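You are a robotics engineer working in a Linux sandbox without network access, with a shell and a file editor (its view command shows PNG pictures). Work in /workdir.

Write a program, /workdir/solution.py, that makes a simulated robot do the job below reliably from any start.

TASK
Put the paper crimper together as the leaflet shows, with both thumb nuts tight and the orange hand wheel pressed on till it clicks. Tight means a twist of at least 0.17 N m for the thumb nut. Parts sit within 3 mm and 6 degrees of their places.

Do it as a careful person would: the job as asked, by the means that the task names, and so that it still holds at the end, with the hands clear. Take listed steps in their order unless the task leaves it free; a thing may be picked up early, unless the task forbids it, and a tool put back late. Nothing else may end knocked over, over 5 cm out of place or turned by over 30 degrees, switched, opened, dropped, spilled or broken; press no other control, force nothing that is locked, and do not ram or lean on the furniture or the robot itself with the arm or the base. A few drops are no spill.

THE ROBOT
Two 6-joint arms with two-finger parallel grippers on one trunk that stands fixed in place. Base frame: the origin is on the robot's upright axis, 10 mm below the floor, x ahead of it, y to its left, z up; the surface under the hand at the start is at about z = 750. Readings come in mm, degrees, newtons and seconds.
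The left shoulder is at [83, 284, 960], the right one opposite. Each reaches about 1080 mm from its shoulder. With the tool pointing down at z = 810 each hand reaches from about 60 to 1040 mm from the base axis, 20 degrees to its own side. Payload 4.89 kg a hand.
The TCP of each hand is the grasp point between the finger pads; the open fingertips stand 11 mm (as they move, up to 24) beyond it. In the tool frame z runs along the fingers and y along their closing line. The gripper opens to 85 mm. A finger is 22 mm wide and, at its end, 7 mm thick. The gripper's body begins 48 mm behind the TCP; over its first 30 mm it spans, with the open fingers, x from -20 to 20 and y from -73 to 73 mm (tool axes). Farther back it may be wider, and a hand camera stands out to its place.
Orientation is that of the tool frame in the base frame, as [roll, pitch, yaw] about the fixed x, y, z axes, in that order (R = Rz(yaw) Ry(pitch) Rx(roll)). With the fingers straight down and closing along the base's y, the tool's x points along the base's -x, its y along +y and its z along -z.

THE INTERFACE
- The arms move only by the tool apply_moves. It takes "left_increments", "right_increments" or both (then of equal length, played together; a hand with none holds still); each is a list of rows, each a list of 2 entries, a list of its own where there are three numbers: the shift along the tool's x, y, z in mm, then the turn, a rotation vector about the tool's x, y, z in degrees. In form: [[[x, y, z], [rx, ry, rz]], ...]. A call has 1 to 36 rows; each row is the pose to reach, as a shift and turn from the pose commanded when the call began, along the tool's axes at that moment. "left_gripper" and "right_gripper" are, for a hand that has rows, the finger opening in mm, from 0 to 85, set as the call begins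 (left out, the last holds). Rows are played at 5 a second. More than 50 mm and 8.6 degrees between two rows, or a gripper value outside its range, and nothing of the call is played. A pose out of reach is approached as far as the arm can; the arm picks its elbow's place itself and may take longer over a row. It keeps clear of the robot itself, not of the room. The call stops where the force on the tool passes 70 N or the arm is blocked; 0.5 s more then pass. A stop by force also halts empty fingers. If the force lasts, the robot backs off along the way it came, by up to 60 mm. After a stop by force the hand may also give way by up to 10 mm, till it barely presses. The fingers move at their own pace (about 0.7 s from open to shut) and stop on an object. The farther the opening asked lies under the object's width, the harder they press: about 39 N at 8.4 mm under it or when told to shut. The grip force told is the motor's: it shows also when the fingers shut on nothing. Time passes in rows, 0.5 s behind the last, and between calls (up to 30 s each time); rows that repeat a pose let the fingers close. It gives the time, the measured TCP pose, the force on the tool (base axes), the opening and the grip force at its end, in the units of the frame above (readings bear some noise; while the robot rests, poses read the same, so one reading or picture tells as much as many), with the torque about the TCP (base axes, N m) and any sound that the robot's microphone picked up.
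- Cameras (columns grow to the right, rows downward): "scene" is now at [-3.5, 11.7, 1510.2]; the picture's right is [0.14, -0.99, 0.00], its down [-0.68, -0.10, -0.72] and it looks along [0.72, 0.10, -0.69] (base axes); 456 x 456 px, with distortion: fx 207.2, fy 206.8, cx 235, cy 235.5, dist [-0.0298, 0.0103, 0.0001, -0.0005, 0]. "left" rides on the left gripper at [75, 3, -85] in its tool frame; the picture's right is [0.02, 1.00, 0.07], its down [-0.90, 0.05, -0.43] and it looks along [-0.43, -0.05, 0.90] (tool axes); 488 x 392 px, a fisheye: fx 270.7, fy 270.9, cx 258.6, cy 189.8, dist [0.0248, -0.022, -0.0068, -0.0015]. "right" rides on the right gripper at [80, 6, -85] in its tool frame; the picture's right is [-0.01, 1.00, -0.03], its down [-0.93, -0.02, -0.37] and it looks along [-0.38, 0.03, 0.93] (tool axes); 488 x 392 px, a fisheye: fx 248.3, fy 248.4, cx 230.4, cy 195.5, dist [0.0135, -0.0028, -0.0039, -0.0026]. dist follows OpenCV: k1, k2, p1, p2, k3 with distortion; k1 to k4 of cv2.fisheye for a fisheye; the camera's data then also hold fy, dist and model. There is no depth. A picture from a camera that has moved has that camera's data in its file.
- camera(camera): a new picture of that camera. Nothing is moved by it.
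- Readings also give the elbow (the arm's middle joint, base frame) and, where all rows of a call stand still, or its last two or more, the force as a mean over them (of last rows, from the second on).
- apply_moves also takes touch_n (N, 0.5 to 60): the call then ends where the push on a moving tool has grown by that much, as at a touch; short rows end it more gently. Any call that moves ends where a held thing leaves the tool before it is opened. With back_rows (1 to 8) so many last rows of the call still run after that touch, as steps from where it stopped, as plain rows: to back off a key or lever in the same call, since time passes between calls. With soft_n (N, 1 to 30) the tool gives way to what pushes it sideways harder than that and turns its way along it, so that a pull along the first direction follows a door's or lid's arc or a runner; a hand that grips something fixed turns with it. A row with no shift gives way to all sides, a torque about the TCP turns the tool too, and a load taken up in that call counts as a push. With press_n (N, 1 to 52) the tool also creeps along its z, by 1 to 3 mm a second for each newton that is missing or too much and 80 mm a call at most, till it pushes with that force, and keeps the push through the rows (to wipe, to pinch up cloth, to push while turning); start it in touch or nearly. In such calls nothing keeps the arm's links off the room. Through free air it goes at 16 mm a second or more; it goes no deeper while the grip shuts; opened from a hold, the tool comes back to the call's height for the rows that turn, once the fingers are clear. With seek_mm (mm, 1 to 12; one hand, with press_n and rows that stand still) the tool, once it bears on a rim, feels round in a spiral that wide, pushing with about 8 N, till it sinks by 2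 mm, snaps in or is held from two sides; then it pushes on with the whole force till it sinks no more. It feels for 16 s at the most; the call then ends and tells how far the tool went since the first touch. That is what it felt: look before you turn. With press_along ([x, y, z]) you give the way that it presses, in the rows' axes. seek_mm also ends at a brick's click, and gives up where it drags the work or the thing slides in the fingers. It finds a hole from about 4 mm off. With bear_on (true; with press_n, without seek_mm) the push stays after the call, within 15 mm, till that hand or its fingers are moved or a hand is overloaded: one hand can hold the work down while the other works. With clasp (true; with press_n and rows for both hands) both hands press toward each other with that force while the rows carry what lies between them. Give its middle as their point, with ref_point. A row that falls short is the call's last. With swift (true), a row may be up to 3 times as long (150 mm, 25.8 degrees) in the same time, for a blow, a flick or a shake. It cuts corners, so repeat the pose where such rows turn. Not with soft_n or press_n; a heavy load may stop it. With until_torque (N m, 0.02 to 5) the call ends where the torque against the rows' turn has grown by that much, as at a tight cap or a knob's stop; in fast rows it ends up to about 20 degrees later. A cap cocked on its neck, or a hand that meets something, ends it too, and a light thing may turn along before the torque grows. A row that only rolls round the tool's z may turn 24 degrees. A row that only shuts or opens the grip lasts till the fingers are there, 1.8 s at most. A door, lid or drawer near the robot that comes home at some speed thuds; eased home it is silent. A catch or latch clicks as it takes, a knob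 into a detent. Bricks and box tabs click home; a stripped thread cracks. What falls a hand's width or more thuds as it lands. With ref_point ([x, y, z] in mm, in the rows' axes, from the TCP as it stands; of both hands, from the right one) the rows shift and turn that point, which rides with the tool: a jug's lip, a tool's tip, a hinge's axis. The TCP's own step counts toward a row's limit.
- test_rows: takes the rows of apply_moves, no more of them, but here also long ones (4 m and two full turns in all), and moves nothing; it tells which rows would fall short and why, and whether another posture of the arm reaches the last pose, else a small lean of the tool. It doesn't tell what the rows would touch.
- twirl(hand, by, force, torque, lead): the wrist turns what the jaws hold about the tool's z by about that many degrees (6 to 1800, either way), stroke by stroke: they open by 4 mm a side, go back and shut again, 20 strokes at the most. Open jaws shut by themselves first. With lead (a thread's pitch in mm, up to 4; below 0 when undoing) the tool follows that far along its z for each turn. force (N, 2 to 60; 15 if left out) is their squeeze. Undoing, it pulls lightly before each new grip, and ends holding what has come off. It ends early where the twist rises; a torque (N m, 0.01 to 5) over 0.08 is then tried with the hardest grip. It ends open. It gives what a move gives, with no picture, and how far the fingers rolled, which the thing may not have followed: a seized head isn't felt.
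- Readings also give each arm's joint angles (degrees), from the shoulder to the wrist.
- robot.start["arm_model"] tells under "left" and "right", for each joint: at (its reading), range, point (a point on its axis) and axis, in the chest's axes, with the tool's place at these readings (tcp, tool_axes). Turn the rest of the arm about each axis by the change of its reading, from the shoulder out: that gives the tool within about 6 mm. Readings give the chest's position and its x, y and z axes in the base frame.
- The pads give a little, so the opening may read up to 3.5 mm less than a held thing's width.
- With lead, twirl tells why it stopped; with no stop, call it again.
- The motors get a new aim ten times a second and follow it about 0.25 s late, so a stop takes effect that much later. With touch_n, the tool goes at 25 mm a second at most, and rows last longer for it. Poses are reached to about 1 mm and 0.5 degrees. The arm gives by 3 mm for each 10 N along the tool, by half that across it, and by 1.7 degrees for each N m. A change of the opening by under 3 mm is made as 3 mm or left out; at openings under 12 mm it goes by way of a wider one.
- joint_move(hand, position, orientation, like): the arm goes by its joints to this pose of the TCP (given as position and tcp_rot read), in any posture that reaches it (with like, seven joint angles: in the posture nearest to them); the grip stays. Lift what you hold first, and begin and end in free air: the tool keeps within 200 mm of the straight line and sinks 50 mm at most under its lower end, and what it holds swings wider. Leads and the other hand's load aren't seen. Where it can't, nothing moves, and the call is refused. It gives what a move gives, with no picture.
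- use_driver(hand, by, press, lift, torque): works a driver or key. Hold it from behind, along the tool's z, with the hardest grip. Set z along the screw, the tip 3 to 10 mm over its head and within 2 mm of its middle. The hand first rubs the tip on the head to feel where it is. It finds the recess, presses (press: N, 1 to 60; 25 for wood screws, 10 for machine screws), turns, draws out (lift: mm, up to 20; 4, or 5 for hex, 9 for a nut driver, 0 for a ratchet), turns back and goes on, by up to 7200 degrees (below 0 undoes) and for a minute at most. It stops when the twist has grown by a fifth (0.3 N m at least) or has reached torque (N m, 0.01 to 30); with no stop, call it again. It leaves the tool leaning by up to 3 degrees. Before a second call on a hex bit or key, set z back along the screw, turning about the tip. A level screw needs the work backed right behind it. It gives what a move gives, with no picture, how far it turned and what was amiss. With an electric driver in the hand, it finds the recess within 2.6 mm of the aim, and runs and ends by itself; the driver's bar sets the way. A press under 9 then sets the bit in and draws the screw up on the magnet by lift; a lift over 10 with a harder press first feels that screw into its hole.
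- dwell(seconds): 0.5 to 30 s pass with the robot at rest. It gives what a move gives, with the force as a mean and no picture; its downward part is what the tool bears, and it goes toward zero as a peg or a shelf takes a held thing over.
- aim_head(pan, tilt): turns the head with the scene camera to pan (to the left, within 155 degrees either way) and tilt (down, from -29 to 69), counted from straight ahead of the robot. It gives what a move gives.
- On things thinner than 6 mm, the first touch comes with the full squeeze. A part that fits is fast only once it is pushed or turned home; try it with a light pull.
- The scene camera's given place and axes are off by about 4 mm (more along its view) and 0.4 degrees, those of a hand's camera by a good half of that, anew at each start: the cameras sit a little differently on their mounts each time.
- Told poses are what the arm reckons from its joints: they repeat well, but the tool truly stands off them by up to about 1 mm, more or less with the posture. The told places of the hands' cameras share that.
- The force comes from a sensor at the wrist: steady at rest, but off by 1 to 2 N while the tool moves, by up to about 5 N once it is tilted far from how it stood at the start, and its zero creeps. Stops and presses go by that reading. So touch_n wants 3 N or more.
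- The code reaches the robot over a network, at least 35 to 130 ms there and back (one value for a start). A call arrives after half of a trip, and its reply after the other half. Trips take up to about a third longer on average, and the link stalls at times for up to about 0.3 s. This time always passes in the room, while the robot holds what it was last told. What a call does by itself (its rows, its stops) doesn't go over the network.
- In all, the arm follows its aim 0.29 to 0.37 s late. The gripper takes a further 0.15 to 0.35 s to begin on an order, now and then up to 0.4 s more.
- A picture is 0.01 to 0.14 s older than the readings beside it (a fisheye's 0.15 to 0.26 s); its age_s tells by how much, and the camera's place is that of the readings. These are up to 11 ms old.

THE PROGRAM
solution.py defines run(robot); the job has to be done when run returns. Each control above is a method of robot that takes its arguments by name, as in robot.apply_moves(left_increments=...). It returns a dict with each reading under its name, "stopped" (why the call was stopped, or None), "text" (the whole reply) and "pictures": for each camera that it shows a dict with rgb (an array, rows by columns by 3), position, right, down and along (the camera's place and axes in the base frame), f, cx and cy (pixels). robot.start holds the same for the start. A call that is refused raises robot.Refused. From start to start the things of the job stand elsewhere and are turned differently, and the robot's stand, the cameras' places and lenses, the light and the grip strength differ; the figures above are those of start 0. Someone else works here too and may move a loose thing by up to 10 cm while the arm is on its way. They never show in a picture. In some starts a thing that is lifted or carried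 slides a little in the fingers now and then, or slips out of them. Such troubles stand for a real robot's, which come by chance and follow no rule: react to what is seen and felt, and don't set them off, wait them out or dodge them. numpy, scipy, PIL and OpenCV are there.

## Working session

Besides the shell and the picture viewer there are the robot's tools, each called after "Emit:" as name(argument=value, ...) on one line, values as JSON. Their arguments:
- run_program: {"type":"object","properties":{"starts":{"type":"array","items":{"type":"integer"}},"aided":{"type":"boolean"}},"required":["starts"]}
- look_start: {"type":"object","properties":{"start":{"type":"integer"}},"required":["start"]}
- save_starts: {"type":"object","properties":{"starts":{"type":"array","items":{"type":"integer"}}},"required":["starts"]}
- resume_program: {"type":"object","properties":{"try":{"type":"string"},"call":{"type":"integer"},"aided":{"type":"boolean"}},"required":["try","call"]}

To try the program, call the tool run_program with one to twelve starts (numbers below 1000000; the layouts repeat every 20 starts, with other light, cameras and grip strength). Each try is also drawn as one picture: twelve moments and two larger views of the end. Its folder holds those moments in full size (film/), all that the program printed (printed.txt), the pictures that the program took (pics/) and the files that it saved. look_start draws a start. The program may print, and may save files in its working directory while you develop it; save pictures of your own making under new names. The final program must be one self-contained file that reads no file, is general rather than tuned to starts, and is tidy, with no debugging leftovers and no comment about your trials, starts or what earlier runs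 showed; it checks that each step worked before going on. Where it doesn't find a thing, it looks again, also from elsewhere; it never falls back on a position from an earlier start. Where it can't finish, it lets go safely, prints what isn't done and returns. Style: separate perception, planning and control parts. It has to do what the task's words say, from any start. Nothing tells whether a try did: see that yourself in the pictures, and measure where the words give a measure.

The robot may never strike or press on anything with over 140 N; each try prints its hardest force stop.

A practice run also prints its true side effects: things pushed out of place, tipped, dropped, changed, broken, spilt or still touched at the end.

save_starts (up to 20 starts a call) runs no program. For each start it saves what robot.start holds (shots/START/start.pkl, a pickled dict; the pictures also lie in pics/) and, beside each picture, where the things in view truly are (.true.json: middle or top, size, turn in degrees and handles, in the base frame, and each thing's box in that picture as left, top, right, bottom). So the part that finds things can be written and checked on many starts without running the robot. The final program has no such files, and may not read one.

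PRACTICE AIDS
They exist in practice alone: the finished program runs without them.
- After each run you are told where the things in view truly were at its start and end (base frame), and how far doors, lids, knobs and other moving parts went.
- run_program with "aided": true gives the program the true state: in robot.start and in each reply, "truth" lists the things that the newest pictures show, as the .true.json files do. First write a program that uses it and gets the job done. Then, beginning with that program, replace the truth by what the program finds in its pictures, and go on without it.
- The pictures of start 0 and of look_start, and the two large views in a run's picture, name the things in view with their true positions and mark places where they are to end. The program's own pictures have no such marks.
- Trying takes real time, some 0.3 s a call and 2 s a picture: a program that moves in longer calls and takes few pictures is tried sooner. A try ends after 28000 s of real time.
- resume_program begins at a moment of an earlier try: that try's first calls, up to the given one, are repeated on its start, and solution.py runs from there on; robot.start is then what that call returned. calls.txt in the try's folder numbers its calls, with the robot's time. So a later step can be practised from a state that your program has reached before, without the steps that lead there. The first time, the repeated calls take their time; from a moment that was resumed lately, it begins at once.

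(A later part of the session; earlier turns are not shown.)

```bash
cd /workdir && ls && wc -l src/*.py && cat seg.sh rep.sh && ls runs 2>/dev/null | tail -20
```

```text
cal
cam.py
dev.py
drop.py
final.py
ik.py
last.sh
lib.py
mk.py
mkx.py
mont.py
o.pkl
o.png
o1.txt
o2.txt
odd.pkl
old
pics
rep.sh
runs
seg.sh
shots
solution.py
src
src_025
src_042
src_046
src_047
start0
sub.py
t20.py
t21.py
t22.py
t23.py
t24.py
t25.py
t26.py
t27.py
t28.py
t29.py
t30.py
t31.py
t32.py
t33.py
t40.py
t41.py
t42.py
t43.py
t44.py
t45.py
t46.py
t47.py
t48.py
t49.py
t50.py
t51.py
t52.py
t53.py
t54.py
t55.py
t56.py
t57.py
t58.py
t59.py
t60.py
t61.py
t62.py
t63.py
t64.py
t65.py
t66.py
t67.py
t68.py
t69.py
t70.py
t71.py
t72.py
v
x1.py
x_a.py
x_collect.py
xb.py
xl.py
   252 src/00_head.py
   163 src/10_kit.py
   262 src/20_vision.py
   439 src/30_bench.py
   243 src/40_planning.py
   203 src/50_control.py
   532 src/60_job.py
  2094 total
#!/bin/bash
cut -c1-${4:-140} runs/$1/dev.txt | awk -F'[][]' "(\$2>=$2 && \$2<=$3)" | sed 's/  */ /g'
#!/bin/bash
# short report of runs matching prefix
for d in runs/$1*; do echo "=== $d $(stat -c %y $d/dev.txt | cut -c12-19)"; grep -v " cal \|  seek\|  held\|  press \|heard: snap\|ATTEMPT\|  check\|twirl\|unreachable\|first touch" $d/dev.txt | python3 -c "
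import sys,re
for l in sys.stdin:
    l=l.rstrip(); f=lambda p: float(re.search(p,l).group(1))
    if ' frame [' in l:
        v=[abs(float(x)) for x in re.findall(r'-?\d+\.\d*',l.split('frame')[1])]
        if max(v[:3])<1.3 and v[3]>.62: continue
    elif 'seated' in l:
        v=[abs(float(x)) for x in re.findall(r'-?\d+\.\d*',l.split('sup')[1])]
        if v[0]>.65 and max(v[1:4])<1.7 and max(v[4:7])<3 and v[7]<1.8: continue
    elif 'stands' in l:
        a,b,c=map(float,l.split()[-3:])
        if a>.6 and max(b,c)<2: continue
    elif ' lies ' in l:
        if float(l.split()[2])>.56: continue
    elif 'TAKE' in l:
        if 'LAY' not in l and ('wheel' in l or f(r'lean (\d+)')<5): continue
    elif 'insert' in l and '(0, 0)' in l:
        if f(r'short (-?[0-9.]+)')<(7 if 'nut' in l or 'wheel' in l else 1.65): continue
    print(re.sub(r'  +',' ',l)[:150])
"; done
048_start26
048_start27
048_start28
048_start29
048_start31
048_start33
048_start36
048_start38
049_start1015
049_start1112
049_start132
049_start135
049_start214
049_start307
049_start419
049_start503
049_start618
049_start709
049_start811
049_start901
```

```bash
cd /workdir && cat src/60_job.py
```

```text
# ======================================================================================
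# The job
# ======================================================================================

TABLE_HEIGHT = 755.0
TRAVEL_HEIGHT = 165.0
MOST_TRIES = 15
TIGHT = 0.17  # N m


class Load:
    """A part in a hand, with its pose in the tool's axes and the tool pose at which it was picked up."""

    def __init__(self, hand, kind, held, origin):
        self.hand, self.kind, self.held, self.origin = hand, kind, held, origin
        self.width, self.first_sight = hand.opening, None

    @property
    def pose(self):
        return self.hand.pose @ self.held

    def tool_for(self, place):
        return place @ inverse(self.held)

    @property
    def lost(self):
        return self.hand.opening < 4

    def check(self):
        if self.lost:
            raise Setback(f"the {self.kind.name} has left the fingers")

    def look(self):
        """A view past the part, which has to sit in the fingers as it did at first."""
        self.check()
        view, shape = self.hand.look(), self.kind.shape
        own = [view.relative_to(self.hand.pose)]
        before = self.first_sight.pose if self.first_sight else self.held
        fit = Fit(shape, own, refine(shape, own, before, [1.5, 0.3, 0.1, 0.2, 0.3, 0.3]))
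        self.first_sight = self.first_sight or fit
        log('held', self, fit, before)
        if (fit.support < self.kind.least_in_fingers or gap(fit.pose, before)[0] > 1.8
                or fit.support < self.first_sight.support - 0.1 and self._fits_better_elsewhere(own, fit)):
            raise Setback("it has slid in the fingers")
        return view.past([(shape, self.pose)])

    def _fits_better_elsewhere(self, views, fit):
        """A shift along the line of sight doesn't count: a change of background looks the same."""
        place, axes = self.first_sight.pose[:3, 3], self.first_sight.pose[:3, :3]
        places = place + lattice(fenced(-8, 8, 1), [0], fenced(-8, 10, 1)).reshape(-1, 3)
        trials = [(turn(angle * Y) @ axes, places) for angle in fenced(-18, 18, 3)]
        other = match(self.kind.shape, views, trials, [3, 0.3, 3, 0.2, 5, 0.3], 2)
        aside = np.linalg.norm(np.cross(other.pose[:3, 3] - place, unit(place - views[0].eye)))
        return other.support > fit.support + 0.11 and (aside > 1.2 or gap(other.pose, fit.pose)[1] > 3)


class Job:
    """Fits the parts in the leaflet's order. After a setback it looks again and starts that part anew."""

    def __init__(self, robot):
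        self.link = Link(robot)
        self.left, self.right = self.hands = [Hand(self.link, 0), Hand(self.link, 1)]
        self.bench = self.planner = self.load = None

    def run(self):
        try:
            self.take_stock(0)
        except Setback as setback:
            print(f"Looking again: {setback}")
            self.take_stock(1)
        tries = collections.Counter()
        while self.to_fit():
            kind = self.to_fit()[0]
            if tries[kind] >= MOST_TRIES:
                raise Setback(f"the {kind.name} could not be fitted")
            try:
                self.attempt(kind)
                tries[kind] += 1
            except Setback as setback:
                print(f"{kind.name}: {setback}")
                tries[kind] += setback.weight
        self.clear_hands()

    def to_fit(self):
        return [kind for kind in self.bench.kinds for _ in self.open_seats(kind)]

    def still_to_do(self):
        return "all parts" if self.bench is None else ", ".join(kind.name for kind in self.to_fit()) or "nothing"

    def give_up(self):
        for step in (self.free_hands, self.clear_hands) if self.bench else ():
            with contextlib.suppress(Setback):
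                step()

    # ---------------------------------------------------------------------- getting about

    def lifted(self, tool):
        return moved(tool, max(self.bench.board[2, 3] + TRAVEL_HEIGHT - tool[2, 3], 0) * Z)

    def rise(self, hand):
        """Draws the hand out from among the things and up."""
        stops, hand.way_out = [] if hand.way_out is None else [hand.way_out], None
        if stops or gap(hand.pose, self.lifted(hand.pose))[0] > 5:
            hand.go(*stops, self.lifted((stops or [hand.pose])[0]), step=25)

    def travel(self, hand, goal, opening=None):
        """Goes up, across and down."""
        self.rise(hand)
        hand.go(self.lifted(goal), goal, opening=opening)

    def park(self, hand):
        spot = pose(self.bench.board[:3, 3] + (-60, 320 * hand.side, 290), DOWN)
        if gap(hand.pose, spot)[0] > 10:
            self.travel(hand, spot)

    def make_way_for(self, hand):
        self.park(self.hands[1 - hand.arm])

    def clear_hands(self):
        for hand in sorted(self.hands, key=lambda h: h.pose[2, 3]):
            self.park(hand)

    def hand_near(self, place):
        return self.left if place[1] > self.bench.board[1, 3] else self.right

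    def look_at(self, hand, target, distance, yaw, tilt):
        axes = pointing(heading(self.bench.board[:3, 1]) + yaw * hand.side, tilt)
        return self.look_from(hand, hand.aiming(target, distance, axes))

    def look_from(self, hand, tool):
        self.rise(hand)
        with contextlib.suppress(OutOfReach):
            self.travel(hand, self.lifted(tool), WIDE_OPEN)
        return hand.look()

    def survey(self, hand, variant):
        """Views of this hand's half of the board."""
        spots = (((70, 85, 0, -5), (70, -125, 0, 0), (250, -125, 0, 15), (250, 85, 0, 0), (210, 70, -70, 0)),
                 ((40, 110, 70, -10), (40, -150, 70, 0), (200, -150, -70, 0), (330, -40, 30, -5), (200, 110, -70, -10)))
        return [self.look_at(hand, carry(self.bench.board, (-x * hand.side, y + 30, 0)), 290, yaw, tilt)
                for x, y, yaw, tilt in spots[variant]]

    # ---------------------------------------------------------------------- finding things

    def take_stock(self, variant):
        """Finds the board and the frame, gauges the cameras on the frame, and finds the parts."""
        self.bench = Bench(*self.glance(variant), 1.0)
        self.clear_hands()
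        calibration = self.gauge(variant)
        for hand in self.hands:
            hand.offset, hand.mount_error = calibration.offsets[hand.arm], calibration.mount_error(hand.arm)
        views = [calibration.corrected(*entry) for entry in calibration.views]
        board = moved(self.bench.board, (calibration.frame[2, 3] - self.bench.board[2, 3]) * Z)
        board = refine(board_shape().scaled(calibration.scale), views, board, [30, 30, *LEVEL[2:]], (16, 12, 8, 4, 2))
        self.bench = Bench(board, calibration.frame, calibration.scale)
        self.planner = Planner(self.bench)
        log('cal', self, calibration)
        self.bench.update(views)

    def gauge(self, variant):
        """Has each hand look at the frame from several sides, and touch it."""
        calibration, near = None, self.bench.frame[:3, 3]
        for hand in reversed(self.hands) if variant else self.hands:
            aims = (230, -80, -20), (200, -30, 20), (260, 30, -25), (200, 80, 15)
            views = [self.look_at(hand, near + 40 * Z, *aim) for aim in aims]
            if calibration is None:
                fit, scale = find_frame(views, near, (0.92, 0.97, 1.02), fenced(-20, 20, 4), widely=variant)
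                if fit is None:
                    raise Setback("the frame is not to be seen")
                calibration = Calibration(fit.pose, scale)
            calibration.views += [(hand.arm, view) for view in views + self.survey(hand, variant)]
            calibration.fit((5, 4, 3, 3, 2, 2))
            if calibration.support() < 0.55:
                raise Setback("the frame's edges are not to be made out")
            calibration.touches[hand.arm] = self.touch_pedestal(hand, calibration)
            self.park(hand)
        calibration.fit((2, 2, 1.5))
        return calibration

    def glance(self, variant):
        for pan, tilt in ((0, 50), (0, 40), (25, 50), (-25, 50))[variant:]:
            self.link.do("aim_head", pan=pan, tilt=tilt)
            data = self.link.picture("scene")
            layout = rough_layout(View(Picture(data), told_camera(data)), TABLE_HEIGHT)
            if layout:
                return layout
        raise Setback("the board with the frame is not to be seen")

    def touch_pedestal(self, hand, calibration):
        top = carry(calibration.frame, calibration.scale * np.array([0, PEDESTAL_Y, PEDESTAL_TOP]))
        self.travel(hand, pose(top + (tip_reach(0) + 12) * Z, pointing(heading(calibration.frame[:3, 1]))), 0)
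        if not hand.feel(-22 * Z, 4, 1.5):
            raise Setback("the frame's pedestal is not where it seemed to be")
        hand.play([moved(hand.pose, -Z)] * 2)
        return hand.pose[2, 3] - tip_reach(0)

    def view_frame(self, hand):
        """Measures the frame anew, from two sides. Gives the views."""
        self.make_way_for(hand)
        for distance in (215, 320, 215):
            middle = carry(self.bench.frame, (0, -10, 45))
            views = [self.look_at(hand, middle, distance, yaw, 0) for yaw in (-55, 55)]
            if self.bench.track_frame(views) and np.linalg.norm(carry(self.bench.frame, (0, -10, 45)) - middle) < 20:
                return views
        raise Setback("the frame is not to be seen")

    def find(self, kind):
        """A loose part of this kind; if one of them is missing, the hands look round first."""
        for variant, hand in itertools.product((0, 1), sorted(self.hands, key=lambda h: h.pose[2, 3])):
            if not self.bench.missing(kind):
                break
            views = self.view_frame(hand)
            for seat in self.open_seats(kind):
                self.bench.seek_at_seat(kind, seat, views)
            if self.bench.missing(kind):
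                self.bench.update(views + self.survey(hand, variant))
        for part in self.bench.loose:
            if part.kind is kind:
                return part
        raise NotFound("none is to be seen")

    # ---------------------------------------------------------------------- one part

    def open_seats(self, kind):
        return [seat for seat in kind.seats if not any(seat is taken for _, taken in self.bench.fitted)]

    def attempt(self, kind):
        """Brings a part into its seat or, if it lies awkwardly, to a better place."""
        if self.load is not None:
            hand = self.load.hand
            self.free_hands()
            self.inspect(hand)
        part = self.find(kind)
        hand = self.hand_near(part.place - 90 * Y * (kind.name == WHEEL))
        seat = min(self.open_seats(kind), key=lambda s: s[0, 3] * hand.side) if part.seat is None else part.seat
        self.make_way_for(hand)
        if part.seat is None or kind.name not in (NUT, WHEEL):
            pick = self.approach(hand, part, seat)
            if pick is None:
                return self.drag(hand, part)
            self.take(hand, pick)
            if pick.goal is not None:
                return self.lay_down(pick.goal)
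            if pick.grip.underhand:
                return self.turn_over()
            self.line_up(seat)
        else:
            self.bench.loose.remove(part)
        if kind.name == WHEEL:
            self.press_wheel_on(seat)
        elif kind.name == NUT:
            self.screw_nut_on(hand, part, seat)
        else:
            self.insert(seat, 1.6)
            if kind.roller:
                hand.centre(self.bench.frame[:3, 0])
            self.let_go()
        self.planner.tried.clear()
        self.bench.fitted.append((kind, seat))
        self.inspect(hand, seat)

    def plan(self, hand, part, seat):
        handing_over = part.kind.name == WHEEL and hand is self.left
        pick = None if handing_over else self.planner.for_seat(hand, part, seat)
        pick = pick or self.planner.for_turning(hand, part)
        return pick or self.planner.for_laying(hand, part, 0 if handing_over else hand.side)

    def approach(self, hand, part, seat):
        """Looks at the part from close by, and ends with the open fingers over it. Gives the pick, if there is one."""
        for looks in range(3):
            pick = self.plan(hand, part, seat)
            if pick is None:
                return None
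            hover = backed(pick.tool, HOVER)
            if looks and max(gap(hand.pose, hover)) < 14:
                return pick
            aside = pose(part.place, pointing(lean_and_yaw(hover[:3, :3])[1]))
            aside = min((aside @ pose((-30, 110 * side, 0)) for side in SIDES),
                        key=lambda p: np.linalg.norm(p[:3, 3] - carry(self.bench.board, (-120 * hand.side, -60, 0))))
            views = [self.look_from(hand, aside)]
            self.travel(hand, hover, pick.opening)
            views.append(hand.look())
            self.bench.update(views)
            if part not in self.bench.loose:
                raise Setback("it is not where it was")
        return self.plan(hand, part, seat)

    def reach_down(self, hand, tool, opening):
        """Brings the open fingers round a part, feeling their way."""
        if max(gap(hand.pose, backed(tool, HOVER))) > 14:
            self.travel(hand, backed(tool, HOVER), opening)
        hand.way_out = backed(tool, HOVER - 15)
        hand.go(hand.way_out, opening=opening)
        for distance in (8, 0):
            if hand.feel(backed(tool, distance)[:3, 3] - hand.pose[:3, 3], 5, 5):
                raise Setback("the fingers met something")

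    def close_on(self, hand, width):
        opening = hand.opening
        hand.grip(0)
        if not -3.5 < hand.opening - width < 1.5:
            log('closed', hand.opening, width)
            hand.grip(opening)
            raise Setback("the fingers did not close on it squarely")

    def take(self, hand, pick):
        kind = pick.part.kind
        self.planner.tried.append(pick.tool)
        self.bench.forget(pick.part)
        self.reach_down(hand, pick.tool, pick.opening)
        if gap(hand.pose, pick.tool)[0] > 3 or not self.bench.lies_there(pick.part, hand.look()):
            raise Setback("it is not between the fingers")
        self.close_on(hand, pick.grip.width)
        log('take', self, hand, pick)
        held = inverse(pick.grip.tool)
        held[[0, 2], 3] = (inverse(hand.pose) @ pick.pose)[[0, 2], 3]
        self.load = Load(hand, kind, held, hand.pose)
        hand.way_out = moved(hand.pose, self.planner.way_up(pick))
        log('way up', hand.way_out[:3, 3] - hand.pose[:3, 3])
        if pick.goal is None:
            self.load.look()

    def drag(self, hand, part):
        """Draws a part that can't be gripped into the open."""
        tool, shift = self.planner.for_dragging(hand, part)
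        self.bench.forget(part)
        if tool is None:
            raise Setback("there is no room to get at it")
        self.travel(hand, moved(tool, 18 * Z), 0)
        if hand.feel(-24 * Z, 4):
            hand.rub(-Z, [share * shift for share in fenced(0, 1, 0.07)])

    def let_go(self):
        self.load.hand.grip(self.load.width + RELEASE)
        self.load = None

    def lay_down(self, tool):
        load, hand = self.load, self.load.hand
        self.travel(hand, moved(tool, 45 * Z))
        load.check()
        hand.feel(-35 * Z, 5, 5) or hand.feel(-24 * Z, 4)
        self.bench.loose.append(Part(load.kind, load.pose))
        self.let_go()
        hand.way_out = backed(hand.pose, 30)

    def turn_over(self):
        """Gives the held part to the other hand, face to face, which lays it down the other way up."""
        load, giver, taker = self.load, self.load.hand, self.hands[1 - self.load.hand.arm]
        meeting, hold = self.planner.meeting(giver, load.kind, load.held)
        self.travel(giver, meeting)
        load.check()
        self.reach_down(taker, load.pose @ hold, load.width + 16)
        self.close_on(taker, load.kind.size[1])
        self.load = Load(taker, load.kind, inverse(hold), load.origin)
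        giver.grip(load.width + 16)
        giver.way_out, taker.way_out = backed(giver.pose, HOVER), None
        self.park(giver)
        self.free_hands()

    def free_hands(self):
        """Lays down what is still held."""
        load = self.load
        if load is not None and not load.lost:
            hand, room, hold = load.hand, Room(self.bench), inverse(load.held)
            self.make_way_for(hand)
            tools = (self.planner.laying(hand, room, load.kind, face, moved(hold, 7 * face[2]), load.width, hand.side)
                     for face in load.kind.faces)
            self.lay_down(next((tool for tool in tools if tool is not None), load.origin))
        self.load = None

    def line_up(self, seat):
        """Holds the part high over the way into its seat, sure of how it sits in the fingers and of the frame."""
        load, hand = self.load, self.load.hand

        def hover():
            self.travel(hand, self.lifted(self.before(seat, load.kind.lead + 20)))

        hover()
        if not self.bench.frame_stands(load.look()):
            self.view_frame(self.hands[1 - hand.arm])
            self.make_way_for(hand)
            hover()
            load.look()

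    def before(self, seat, distance):
        """The tool pose that holds the part that far before its seat."""
        return self.load.tool_for(self.bench.frame @ moved(seat, -distance * self.load.kind.way))

    def insert(self, seat, tolerance):
        """Brings the held part to its seat, or so near it; where it is held up, it feels round and starts anew."""
        load, hand, kind = self.load, self.load.hand, self.load.kind
        way = self.bench.frame[:3, :3] @ kind.way
        hand.way_out = self.before(seat, kind.lead + 14)
        hand.feel(hand.way_out[:3, 3] - hand.pose[:3, 3], 6, 5)
        for allowance in (0, 1.1):  # the second time, for a slide in the fingers too small to be seen
            load.look()
            hand.settle(self.before(seat, kind.lead + 4))
            self.push_toward(seat, way, tolerance)
            log('insert', self, '(0, 0)', self.short_of(seat))
            if self.short_of(seat) > max(kind.lead - 4, tolerance) and not kind.roller:
                hand.seek(way)
                log('insert', self, 'seek', self.short_of(seat))
            if self.short_of(seat) > tolerance or kind.roller:
                hand.wiggle(way, np.cross(way, self.bench.frame[:3, 1]) * (3.8 if kind.roller else 2.2))
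                log('insert', self, 'wiggle', self.short_of(seat))
            if self.short_of(seat) < -2 - tolerance:
                raise Setback("there is nothing to bear it in its seat")
            if self.short_of(seat) < tolerance + allowance:
                return
            hand.go(moved(hand.pose, min(self.short_of(seat) - kind.lead - 8, 0) * way), step=5)
        raise Setback("it does not go into its seat")

    def short_of(self, seat):
        """How far the held part has yet to go."""
        self.load.check()
        return (seat - inverse(self.bench.frame) @ self.load.pose)[:3, 3] @ self.load.kind.way

    def push_toward(self, seat, way, tolerance):
        """Pushes lightly for as long as the part gets on."""
        hand, before = self.load.hand, math.inf
        while tolerance < self.short_of(seat) < before - 0.7:
            before = self.short_of(seat)
            hand.feel((before + 3) * way, 4)
            self.load.check()
            hand.play([moved(hand.pose, 1.5 * way)] * 2)

    def inspect(self, hand, seat=None):
        """Draws the hand back, and sees that this seat is filled and that the loose feed plate is still on."""
        doubts = [entry for entry in self.bench.fitted if entry[1] is seat or entry[0].name == PLATE]
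        all_views = []
        for looking in (hand, self.hands[1 - hand.arm]):
            all_views += self.view_frame(looking)
            for views in (all_views[-2:], all_views):
                doubts = [entry for entry in doubts if not self.bench.is_seated(*entry, views)]
            if not doubts:
                return
        self.bench.fitted = [entry for entry in self.bench.fitted if not any(entry is doubt for doubt in doubts)]
        raise Setback(f"the {doubts[0][0].name} is not seen in its seat")

    # ---------------------------------------------------------------------- nuts and wheel

    def screw_nut_on(self, hand, nut, seat):
        """Sets the nut on its stud, unless it is there already, runs it down and tightens it.

        The grip is no harder than need be, or the nut chatters on its thread and shakes the frame.
        """
        if self.load is None:
            stud = moved(self.bench.frame @ seat, (nut.place - carry(self.bench.frame, seat[:3, 3])) * Z)
            centred = stud @ pose((tip_reach(NUT_FLATS) - 3) * Z, pointing(90))
            self.reach_down(hand, centred, NUT_FLATS + 14)
        else:
            hand.grip(self.load.width - 3.5)
            self.insert(seat, nut.kind.lead - 3)
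            centred = hand.pose @ pose(self.load.held[:3, 3] * (1, 1, 0))
            self.let_go()
        hand.settle(centred)
        for _ in range(6):
            if self.link.do("twirl", hand=hand.name, by=1800, lead=0.8, torque=0.06) and self.tighten(hand):
                return
        raise Setback("it does not come tight")

    def tighten(self, hand):
        """Turns the nut on, with a harder grip each time that the fingers slip. Tells whether it came tight."""
        square = moved(hand.pose, vector=45 * round(1 - hand.wrist_turn(hand.pose) / 45) * Z)
        opening, most = hand.opening, 0
        for force in (33, 45, 60):
            hand.go(square)
            hand.settle(square)
            most = max(most, hand.wrench(NUT_FLATS * self.bench.scale, force, 1.6 * TIGHT))
            hand.grip(opening)
            if not 0.4 * TIGHT < most < 1.5 * TIGHT:
                break
        return most > 1.15 * TIGHT

    def press_wheel_on(self, seat):
        """Presses the wheel on with the right hand while the left fingertips back the shaft's other end."""
        self.set_fingertips(self.left, -SHORT_END)
        if self.load is not None:
            self.link.sounds.clear()
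            self.insert(seat, self.load.kind.lead - 5)
            self.press_till_click()
            self.let_go()
        if not self.clicked():
            self.set_fingertips(self.right, LONG_END + 12)
            self.press_till_click()
        if not self.clicked():
            raise Setback("it has not clicked")

    def set_fingertips(self, hand, x):
        """Brings the shut fingertips against what is about at this place on the long roller's axis."""
        frame = self.bench.frame
        inward = hand.side * frame[:3, 0]
        end = frame @ pose(self.bench.scale * np.array([x, 0, LOWER_AXIS]), pointing(90 + 90 * hand.side, 60))
        self.travel(hand, moved(end, -12 * inward) @ pose((-11, 0, -tip_reach(0))), 0)
        hand.way_out = moved(hand.pose, -10 * inward)
        hand.feel(16 * inward, 3, 1)

    def press_till_click(self):
        def apart():
            return gap(self.left.pose, self.right.pose)[0]

        idle, start, pushed = self.right.force, apart(), 0.0
        for _ in range(24):
            if self.clicked() or pushed > 56 or apart() < start - 12:
                break
            self.squeeze(5)
            pushed = (self.right.force - idle) @ self.bench.frame[:3, 0]
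            log('press', self)
        log('pressed', float(pushed), start - apart())
        self.squeeze(-pushed - 3)

    def clicked(self):
        return any("snap" in sound or "click" in sound for sound in self.link.sounds)

    def squeeze(self, force):
        """Moves both hands toward each other along the shaft, by as much as they yield under this force."""
        rows = {}
        for hand in self.hands:
            shift = GIVE * (hand.side * force * self.bench.frame[:3, 0] @ hand.pose[:3, :3])
            rows[hand.name + "_increments"] = [[(share * shift).tolist(), [0, 0, 0]] for share in (0.5, 1, 1)]
        self.link.do("apply_moves", **rows)


def run(robot):
    job = Job(robot)
    try:
        job.run()
    except Setback as setback:
        print(f"Not finished: {setback}. Still to be fitted: {job.still_to_do()}.")
        job.give_up()
```

```bash
cd /workdir && cat src/00_head.py src/10_kit.py
```

```text
"""Assembles the paper crimper with a two-armed robot.

Parts of this file: geometry, the kit's shapes, perception, planning, control, and the job.
Lengths are in mm, angles in degrees, forces in N. A pose is a 4 x 4 matrix.
"""
import collections
import contextlib
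import functools
import itertools
import math

import cv2
import numpy as np
from scipy import ndimage
from scipy.optimize import linprog
from scipy.spatial.transform import Rotation


# ======================================================================================
# Geometry
# ======================================================================================

X, Y, Z = np.eye(3)


def unit(v):
    v = np.asarray(v, float)
    return v / (np.linalg.norm(v, axis=-1, keepdims=True) + 1e-12)


def turn(vector):
    """The rotation matrix of a rotation vector."""
    return cv2.Rodrigues(np.radians(np.asarray(vector, float)))[0]


def turn_vector(matrix):
    return Rotation.from_matrix(matrix).as_rotvec(degrees=True)


def pose(place=(0, 0, 0), axes=np.eye(3)):
    result = np.eye(4)
    result[:3, :3], result[:3, 3] = axes, place
    return result


def spin(vector):
    return pose(axes=turn(vector))


def inverse(p):
    return pose(-p[:3, :3].T @ p[:3, 3], p[:3, :3].T)


def carry(p, points):
    return np.asarray(points, float) @ p[:3, :3].T + p[:3, 3]


def moved(p, shift=(0, 0, 0), vector=(0, 0, 0)):
    """The pose shifted, and turned about its own origin, along the outer frame's axes."""
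    return pose(p[:3, 3] + shift, turn(vector) @ p[:3, :3])


def gap(a, b):
    """The distance and the angle between two poses."""
    return (float(np.linalg.norm(a[:3, 3] - b[:3, 3])),
            float(np.linalg.norm(turn_vector(a[:3, :3].T @ b[:3, :3]))))


def angle_between(a, b):
    return math.degrees(math.acos(float(np.clip(unit(a) @ unit(b), -1, 1))))


def heading(v):
    return math.degrees(math.atan2(v[1], v[0]))


def wrap(angle):
    return (angle + 180) % 360 - 180


def spaced(lo, hi, step):
    """The middles of equal pieces of a span."""
    count = max(1, math.ceil((hi - lo) / step - 0.013))
    return lo + (np.arange(count) + 0.5) * (hi - lo) / count


def fenced(lo, hi, step):
    """The ends of equal pieces of a span."""
    return np.linspace(lo, hi, math.ceil((hi - lo) / step) + 1)


def lattice(*values):
    return np.stack(np.meshgrid(*values, indexing="ij"), -1).astype(float)


class Box:
    """A block along the axes, its edges rounded by a small radius (one for all, or one for each direction)."""

    def __init__(self, xs, ys, zs, rounding=0.0):
        self.lo, self.hi = np.sort(np.array([xs, ys, zs], float)).T
        self.rounding = np.ones(3) * rounding

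    def scaled(self, k):
        return Box(*zip(self.lo * k, self.hi * k), self.rounding * k)

    def distance(self, points):
        """How far points lie outside (below zero: inside)."""
        return np.maximum(self.lo - points, points - self.hi).max(-1)

    def span(self, eye, rays):
        """Where rays enter and leave, in ray lengths."""
        rays = np.where(np.abs(rays) < 1e-9, 1e-9, rays)
        a, b = (self.lo - eye) / rays, (self.hi - eye) / rays
        return np.minimum(a, b).max(-1), np.maximum(a, b).min(-1)

    def skin(self, step):
        points = lattice(*(fenced(lo, hi, step) for lo, hi in zip(self.lo, self.hi))).reshape(-1, 3)
        return points[self.distance(points) > -1e-6]

    def edges(self, step):
        """For each edge: points, their direction, and their offset from the rounding's axis."""
        for axis in range(3):
            i, j = (axis + 1) % 3, (axis + 2) % 3
            along = spaced(self.lo[axis], self.hi[axis], step)
            for a, b in itertools.product((-1, 1), repeat=2):
                out = a * np.eye(3)[i] + b * np.eye(3)[j]
                rows = np.tile([np.where(out > 0, self.hi, self.lo), np.eye(3)[axis], out * self.rounding[axis]],
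                               (len(along), 1, 1))
                rows[:, 0, axis] = along
                yield rows


class Rod:
    """A cylinder along one of the axes."""

    def __init__(self, axis, through, radius, ends):
        self.axis, self.radius = axis, radius
        self.through = np.array(through, float)
        self.ends = np.sort(np.array(ends, float))
        self.lo = self.through - radius * (1 - axis) + axis * self.ends[0]
        self.hi = self.through + radius * (1 - axis) + axis * self.ends[1]

    def scaled(self, k):
        return Rod(self.axis, self.through * k, self.radius * k, self.ends * k)

    def distance(self, points):
        along = points @ self.axis
        across = np.linalg.norm((points - self.through) * (1 - self.axis), axis=-1)
        return np.maximum(across - self.radius, np.maximum(self.ends[0] - along, along - self.ends[1]))

    def span(self, eye, rays):
        start, way = (eye - self.through) * (1 - self.axis), rays * (1 - self.axis)
        a, b = (way * way).sum(-1) + 1e-12, way @ start
        root = np.sqrt(np.maximum(b * b - a * (start @ start - self.radius ** 2), 0))
        along = rays @ self.axis
        along = np.where(np.abs(along) < 1e-9, 1e-9, along)
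        first, last = ((end - eye @ self.axis) / along for end in self.ends)
        return (np.maximum((-b - root) / a, np.minimum(first, last)),
                np.minimum((-b + root) / a, np.maximum(first, last)))

    def ring(self, step):
        angles = spaced(0, 2 * np.pi, min(step / self.radius, 0.4))[:, None]
        return np.cos(angles) * np.roll(self.axis, 1) + np.sin(angles) * np.roll(self.axis, 2)

    def skin(self, step):
        middles = self.through + fenced(*self.ends, step)[:, None] * self.axis
        return np.vstack([middles, *(middles + self.radius * way for way in self.ring(step))])

    def edges(self, step):
        ring = self.ring(step)
        for end in self.ends:
            points = self.through + self.axis * end + self.radius * ring
            yield np.stack([points, np.cross(self.axis, ring), 0 * ring], 1)

    def lines(self, directions, step):
        """Lines along the mantle, in these directions from the axis."""
        along = spaced(*self.ends, step)[:, None] * self.axis
        for direction in directions:
            yield np.stack([self.through + self.radius * direction + along, 0 * along + self.axis, 0 * along], 1)

    def outline(self, eye, step):
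        to_eye = (eye - self.through) * (1 - self.axis)
        cos = min(self.radius / (np.linalg.norm(to_eye) + 1e-9), 1.0)
        side = np.cross(self.axis, unit(to_eye)) * math.sqrt(1 - cos * cos)
        return self.lines([unit(to_eye) * cos + side, unit(to_eye) * cos - side], step)


class Shape:
    """Boxes and rods joined, less some bores, with points along the edges that result."""

    def __init__(self, solids, bores=(), step=1.5):
        self.solids, self.bores, self.step = list(solids), list(bores), step
        self.lo = np.min([s.lo for s in self.solids], 0)
        self.hi = np.max([s.hi for s in self.solids], 0)
        self.reach = float(np.linalg.norm(np.maximum(-self.lo, self.hi)))

    def scaled(self, k):
        return Shape([s.scaled(k) for s in self.solids], [b.scaled(k) for b in self.bores], self.step * k)

    def distance(self, points):
        return np.min([s.distance(points) for s in self.solids], 0)

    def contains(self, points):
        inside = self.distance(points) < 0
        for bore in self.bores:
            inside &= bore.distance(points) > 0
        return inside

    def creases(self):
        """Those edges of the solids and bores at which the whole shape has a corner."""
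        pieces = [e for s in self.solids + self.bores for e in s.edges(self.step)]
        for bore in self.bores:
            pieces += bore.lines([np.roll(bore.axis, 1), -np.roll(bore.axis, 1)], self.step)
        rows = np.vstack(pieces)
        u = unit(np.cross(rows[:, 1], [0.31, 0.53, 0.79]))
        v = np.cross(rows[:, 1], u)
        filled = np.mean([self.contains(rows[:, 0] + 0.1 * (math.cos(a) * u + math.sin(a) * v))
                          for a in spaced(0, 2 * np.pi, np.pi / 8)], 0)
        return rows[np.abs(np.abs(filled - 0.5) - 0.25) < 0.14]

    def skin(self):
        """Points spread over the faces and edges."""
        return np.vstack([solid.skin(2 * self.step) for solid in self.solids])

    def edges(self, eye):
        """Points on the edges and outlines as this eye sees them, their directions, and which are in sight."""
        outlines = [line for s in self.solids if isinstance(s, Rod) for line in s.outline(eye, self.step)]
        corners, ways, bulges = np.vstack([self.creases] + outlines).transpose(1, 0, 2)
        diagonal = unit(bulges)
        grazing = unit(np.cross(ways, corners - eye))
        match = (grazing * diagonal).sum(1, keepdims=True)
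        shown = np.where(np.abs(match) > math.sqrt(0.5), grazing * np.sign(match), diagonal)
        points = corners - bulges + shown * np.abs(bulges).max(1, keepdims=True)
        return points, ways, ~self.hides(eye, corners)

    def hides(self, eye, points, beyond=1.0):
        """Whether the lines of sight, followed to so many times the points' distance, pass through the shape."""
        enter, leave = Box(*zip(self.lo, self.hi)).span(eye, points - eye)
        hidden = np.minimum(leave, beyond) > np.maximum(enter, 0)
        rays = points[hidden] - eye
        if len(rays):
            holes = [b.span(eye, rays) for b in self.bores]
            through = np.zeros(len(rays))
            for solid in self.solids:
                a, b = solid.span(eye, rays)
                a, b = np.maximum(a, 0), np.minimum(b, beyond)
                hollow = sum(np.maximum(np.minimum(b, d) - np.maximum(a, c), 0) for c, d in holes)
                through += np.maximum(b - a, 0) - hollow
            hidden[hidden.copy()] = through * np.linalg.norm(rays, axis=-1) > 0.2
        return hidden


# ======================================================================================
# The kit and the gripper
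#
# The kit's sizes are nominal ones; its common scale is measured at the start. The frame's
# x runs along the rollers toward the hand wheel, its y away from the feed plate, and its
# origin lies on the board under the rollers' middle. A part's origin is its middle, and
# its axes are the frame's once it is in place (the wheel's z points away from its hub).
# ======================================================================================

SIDES = (-1, 1)
PLATE, LONG_ROLLER, BRIDGE, NUT, WHEEL = "feed plate", "long roller", "bridge", "thumb nut", "hand wheel"
POST_X, POST_Y, POST_TOP, STUD_TOP = 60.0, 18.0, 80.0, 99.5
BEARING_X = POST_X + 0.4  # outward within their play, to leave room for the rollers' collars
PEDESTAL_Y, PEDESTAL_TOP, PIN_TOP = -47.0, 46.0, 52.0
LOWER_AXIS, UPPER_AXIS = 40.0, 64.0
SHORT_END, LONG_END = 70.5, 86.0
NUT_FLATS = 23.3  # its least width
BOARD_HALF, BOARD_THICKNESS = np.array([330.0, 160.0]), 12.0


def frame_shape():
    solids = [Box((-74.5, 74.5), (-67.5, 39.5), (2.1, 10.6)),
              Box((-22.2, 22.2), (-56.1, -38.0), (10.6, PEDESTAL_TOP), (3.5, 3.5, 2.5))]
    for side in SIDES:
        xs = (side * 54.3, side * 65.7)
        solids += [Box(xs, (s * 11.1, s * 24.9), (7, POST_TOP), 1.5) for s in SIDES]
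        solids += [Box(xs, (-POST_Y, POST_Y), (7, 25.5)),
                   Rod(Z, (side * POST_X, -side * POST_Y, 0), 3, (POST_TOP, STUD_TOP - 1)),
                   Rod(Z, (side * 14, PEDESTAL_Y, 0), 1.6, (PEDESTAL_TOP, PIN_TOP - 0.5))]
    return Shape(solids, step=2.5)


def board_shape():
    """The board, with the rests for the rollers, the bridge and the feed plate that are part of it."""
    solids = [Box((-BOARD_HALF[0], BOARD_HALF[0]), (-BOARD_HALF[1], BOARD_HALF[1]), (-BOARD_THICKNESS, 0))]
    for side in SIDES:
        for x, y, half in ((235 + 40 * side, 110, 21), (190 + 25 * side, 15, 13)):
            solids.append(Box((x - 4, x + 4), (y - half, y + half), (0, 7)))
        for y in (45, 115):
            xs = (-234 + 42 * side, -226 + 42 * side)
            solids += [Box(xs, (y - 8, y + 8), (0, 9.8))] + [Box(xs, (y + 8 * s, y + 11.5 * s), (0, 17)) for s in SIDES]
    return Shape(solids, step=8)


def bearing_shape(height, grooves):
    zs = (-height / 2, height / 2)
    cheeks = [Box((side * 6.5, side * 9.5), (-15, 15), zs) for side in SIDES]
    return Shape([Box((-6.5, 6.5), (-10.7, 10.7), zs)] + cheeks,
                 [Rod(X, (0, 0, side * height / 2), 4.2, (-9.5, 9.5)) for side in grooves], step=1.4)


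def roller_shape(end):
    return Shape([Rod(X, (0, 0, 0), 11.6, (-33.3, 33.3)), Rod(X, (0, 0, 0), 5.8, (-50, 50)),
                  Rod(X, (0, 0, 0), 3.95, (-SHORT_END, end))], step=2)


def bridge_shape():
    return Shape([Box((-72, 72), (-26, 26), (-4, 4), (0, 0, 4))],
                 [Rod(Z, (side * POST_X, -side * POST_Y, 0), 3.5, (-4, 4)) for side in SIDES], step=2.5)


def plate_shape():
    lips = [Box((side * 33.3, side * 36), (-17, 17), (0.5, 5.5)) for side in SIDES]
    return Shape([Box((-36, 36), (-17, 17), (-5.5, 0.5))] + lips,
                 [Rod(Z, (side * 14, 0, 0), 2.7, (-5.5, 0.5)) for side in SIDES], step=1.8)


def nut_shape():
    return Shape([Rod(Z, (0, 0, 0), 12.35, (-3, 7)), Rod(Z, (0, 0, 0), 7, (-7, -3))],
                 [Rod(Z, (0, 0, 0), 2.8, (-7, 7))], step=1.4)


def wheel_shape():
    return Shape([Rod(Z, (0, 0, 0), 21, (-4, 10)), Rod(Z, (0, 0, 0), 9, (-10, -4))],
                 [Rod(Z, (0, 0, 0), 4, (-10, 4))], step=1.8)


# A colour is its warmth, greenness and lightness less those of the board; these are their spans.
GOLDEN = ((0.8, 4), (-0.2, 1), (-3, 3))
WHITE = ((0.25, 0.9), (-0.2, 0.1), (-0.15, 3))
BLACK = ((0.15, 0.8), (-0.2, 0.1), (-3, 0.2))
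STEEL = ((0.2, 0.9), (-0.2, 0.15), (-3, 3))
PURPLE = ((0, 0.7), (-1, -0.17), (-3, 3))


class Kind:
    """A kind of part.

    seats: its poses in the frame; lead: how far from a seat it first meets the frame, coming along `way`;
    twins: the turns that leave it as it is; ups: its axes that may point up at rest, the right one first;
    pinches: its axes along which fingers can close, the one that suits the seat first.
    """

    def __init__(self, name, shape, colour, seats, lead, twins, ups, pinches, way=-Z):
        self.name, self.shape, self.colour, self.seats, self.lead = name, shape, np.array(colour), seats, lead
        self.twins, self.pinches, self.way = twins, pinches, way
        self.faces = [turn(180 * X) if up[2] < 0 else turn(90 * np.cross(up, Z)) for up in ups]
        self.size = shape.hi - shape.lo
        self.long, self.roller = self.size[0] > 60, name.endswith("roller")
        self.least_in_fingers = 0.33 if self.roller else 0.45  # share of its edges that has to show there

    def alike(self, a, b):
        """Whether the part looks the same with these two sets of axes."""
        return any(np.trace(a.T @ b @ twin[:3, :3]) > 2.9997 for twin in self.twins)


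def kit(k):
    """The kinds of parts at this scale, in the leaflet's order."""
    def seat(x, y, z, vector=0 * Z):
        return pose(k * np.array([x, y, z]), turn(vector))

    def turns(axis, step):
        return [spin(angle * axis) for angle in range(0, 360, step)]

    def bearing(name, colour, foot, height, grooves):
        twins = [a @ b for a in turns(Z, 180) for b in turns(X, 360 // len(grooves))]
        return Kind(name + " bearing", bearing_shape(height, grooves).scaled(k), colour,
                    [seat(side * BEARING_X, 0, foot + height / 2) for side in SIDES], k * (POST_TOP - foot),
                    twins, (Z, X, Y, -Z), (X, Y))

    def roller(name, end, axis):
        twins = [a @ b for a in turns(Z, 180 if end == SHORT_END else 360) for b in turns(X, 15)]
        return Kind(name + " roller", roller_shape(end).scaled(k), STEEL, [seat(0, 0, axis)], 6 * k, twins, [Z], [Y])

    return [Kind(PLATE, plate_shape().scaled(k), STEEL, [seat(0, PEDESTAL_Y, PEDESTAL_TOP + 5.5)],
                 k * (PIN_TOP - PEDESTAL_TOP), turns(Z, 180), (Z, Y, -Z), (Y, X)),
            bearing("brass", GOLDEN, LOWER_AXIS - 14, 14, [1]),
            roller("long", LONG_END, LOWER_AXIS),
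            bearing("white", WHITE, LOWER_AXIS, 24, SIDES),
            roller("short", SHORT_END, UPPER_AXIS),
            bearing("black", BLACK, UPPER_AXIS, 16, [-1]),
            Kind(BRIDGE, bridge_shape().scaled(k), PURPLE, [seat(0, 0, POST_TOP + 4.3)],
                 k * (STUD_TOP - POST_TOP), turns(Z, 180), (Z, -Z), [Y]),
            Kind(NUT, nut_shape().scaled(k), GOLDEN, [seat(s * POST_X, -s * POST_Y, POST_TOP + 15.5) for s in SIDES],
                 k * (STUD_TOP - POST_TOP - 8.3), turns(Z, 15), (Z, X, -Z), [Y]),
            Kind(WHEEL, wheel_shape().scaled(k), GOLDEN, [seat(LONG_END - 1, 0, LOWER_AXIS, 90 * Y)],
                 11 * k, turns(Z, 15), (Z, X, -Z), [Y], -X)]


def tip_reach(opening):
    """How far the fingertips stand beyond the TCP: they swing forward as they close."""
    return math.sqrt(57.1 ** 2 - (opening / 2 - 4.9) ** 2) - 32.9


def gripper_shape(opening):
    half, tip = opening / 2, tip_reach(opening)
    solids = [Box((-20, 20), (-73, 73), (-102, -60)), Box((-20, 20), (-22, 22), (-60, -48)),
              Rod(Z, (0, 0, 0), 40, (-200, -102)), Box((-56, -20), (-20, 20), (-120, -83))]
    for s in SIDES:
        solids += [Box((-11, 11), (s * half, s * (half + 7)), (tip - 42, tip)),
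                   Box((-9, 9), (s * (half + 7), s * (half + 13.5)), (tip - 42, tip - 6)),
                   Box((-14, 14), (s * half, s * (half + 32)), (tip - 58, tip - 42)),
                   Box((-19.5, 19.5), (s * half * 0.6, s * min(half + 48, 75)), (-61, tip - 58))]
    return Shape(solids)


@functools.lru_cache(maxsize=None)
def hand_shape(opening):
    """The gripper with its camera and the wrist."""
    return Shape(gripper_shape(opening).solids + [Box((58, 106), (-24, 24), (-120, -79)),
                                                  Rod(Z, (0, 0, 0), 70, (-330, -200))], step=5)
```

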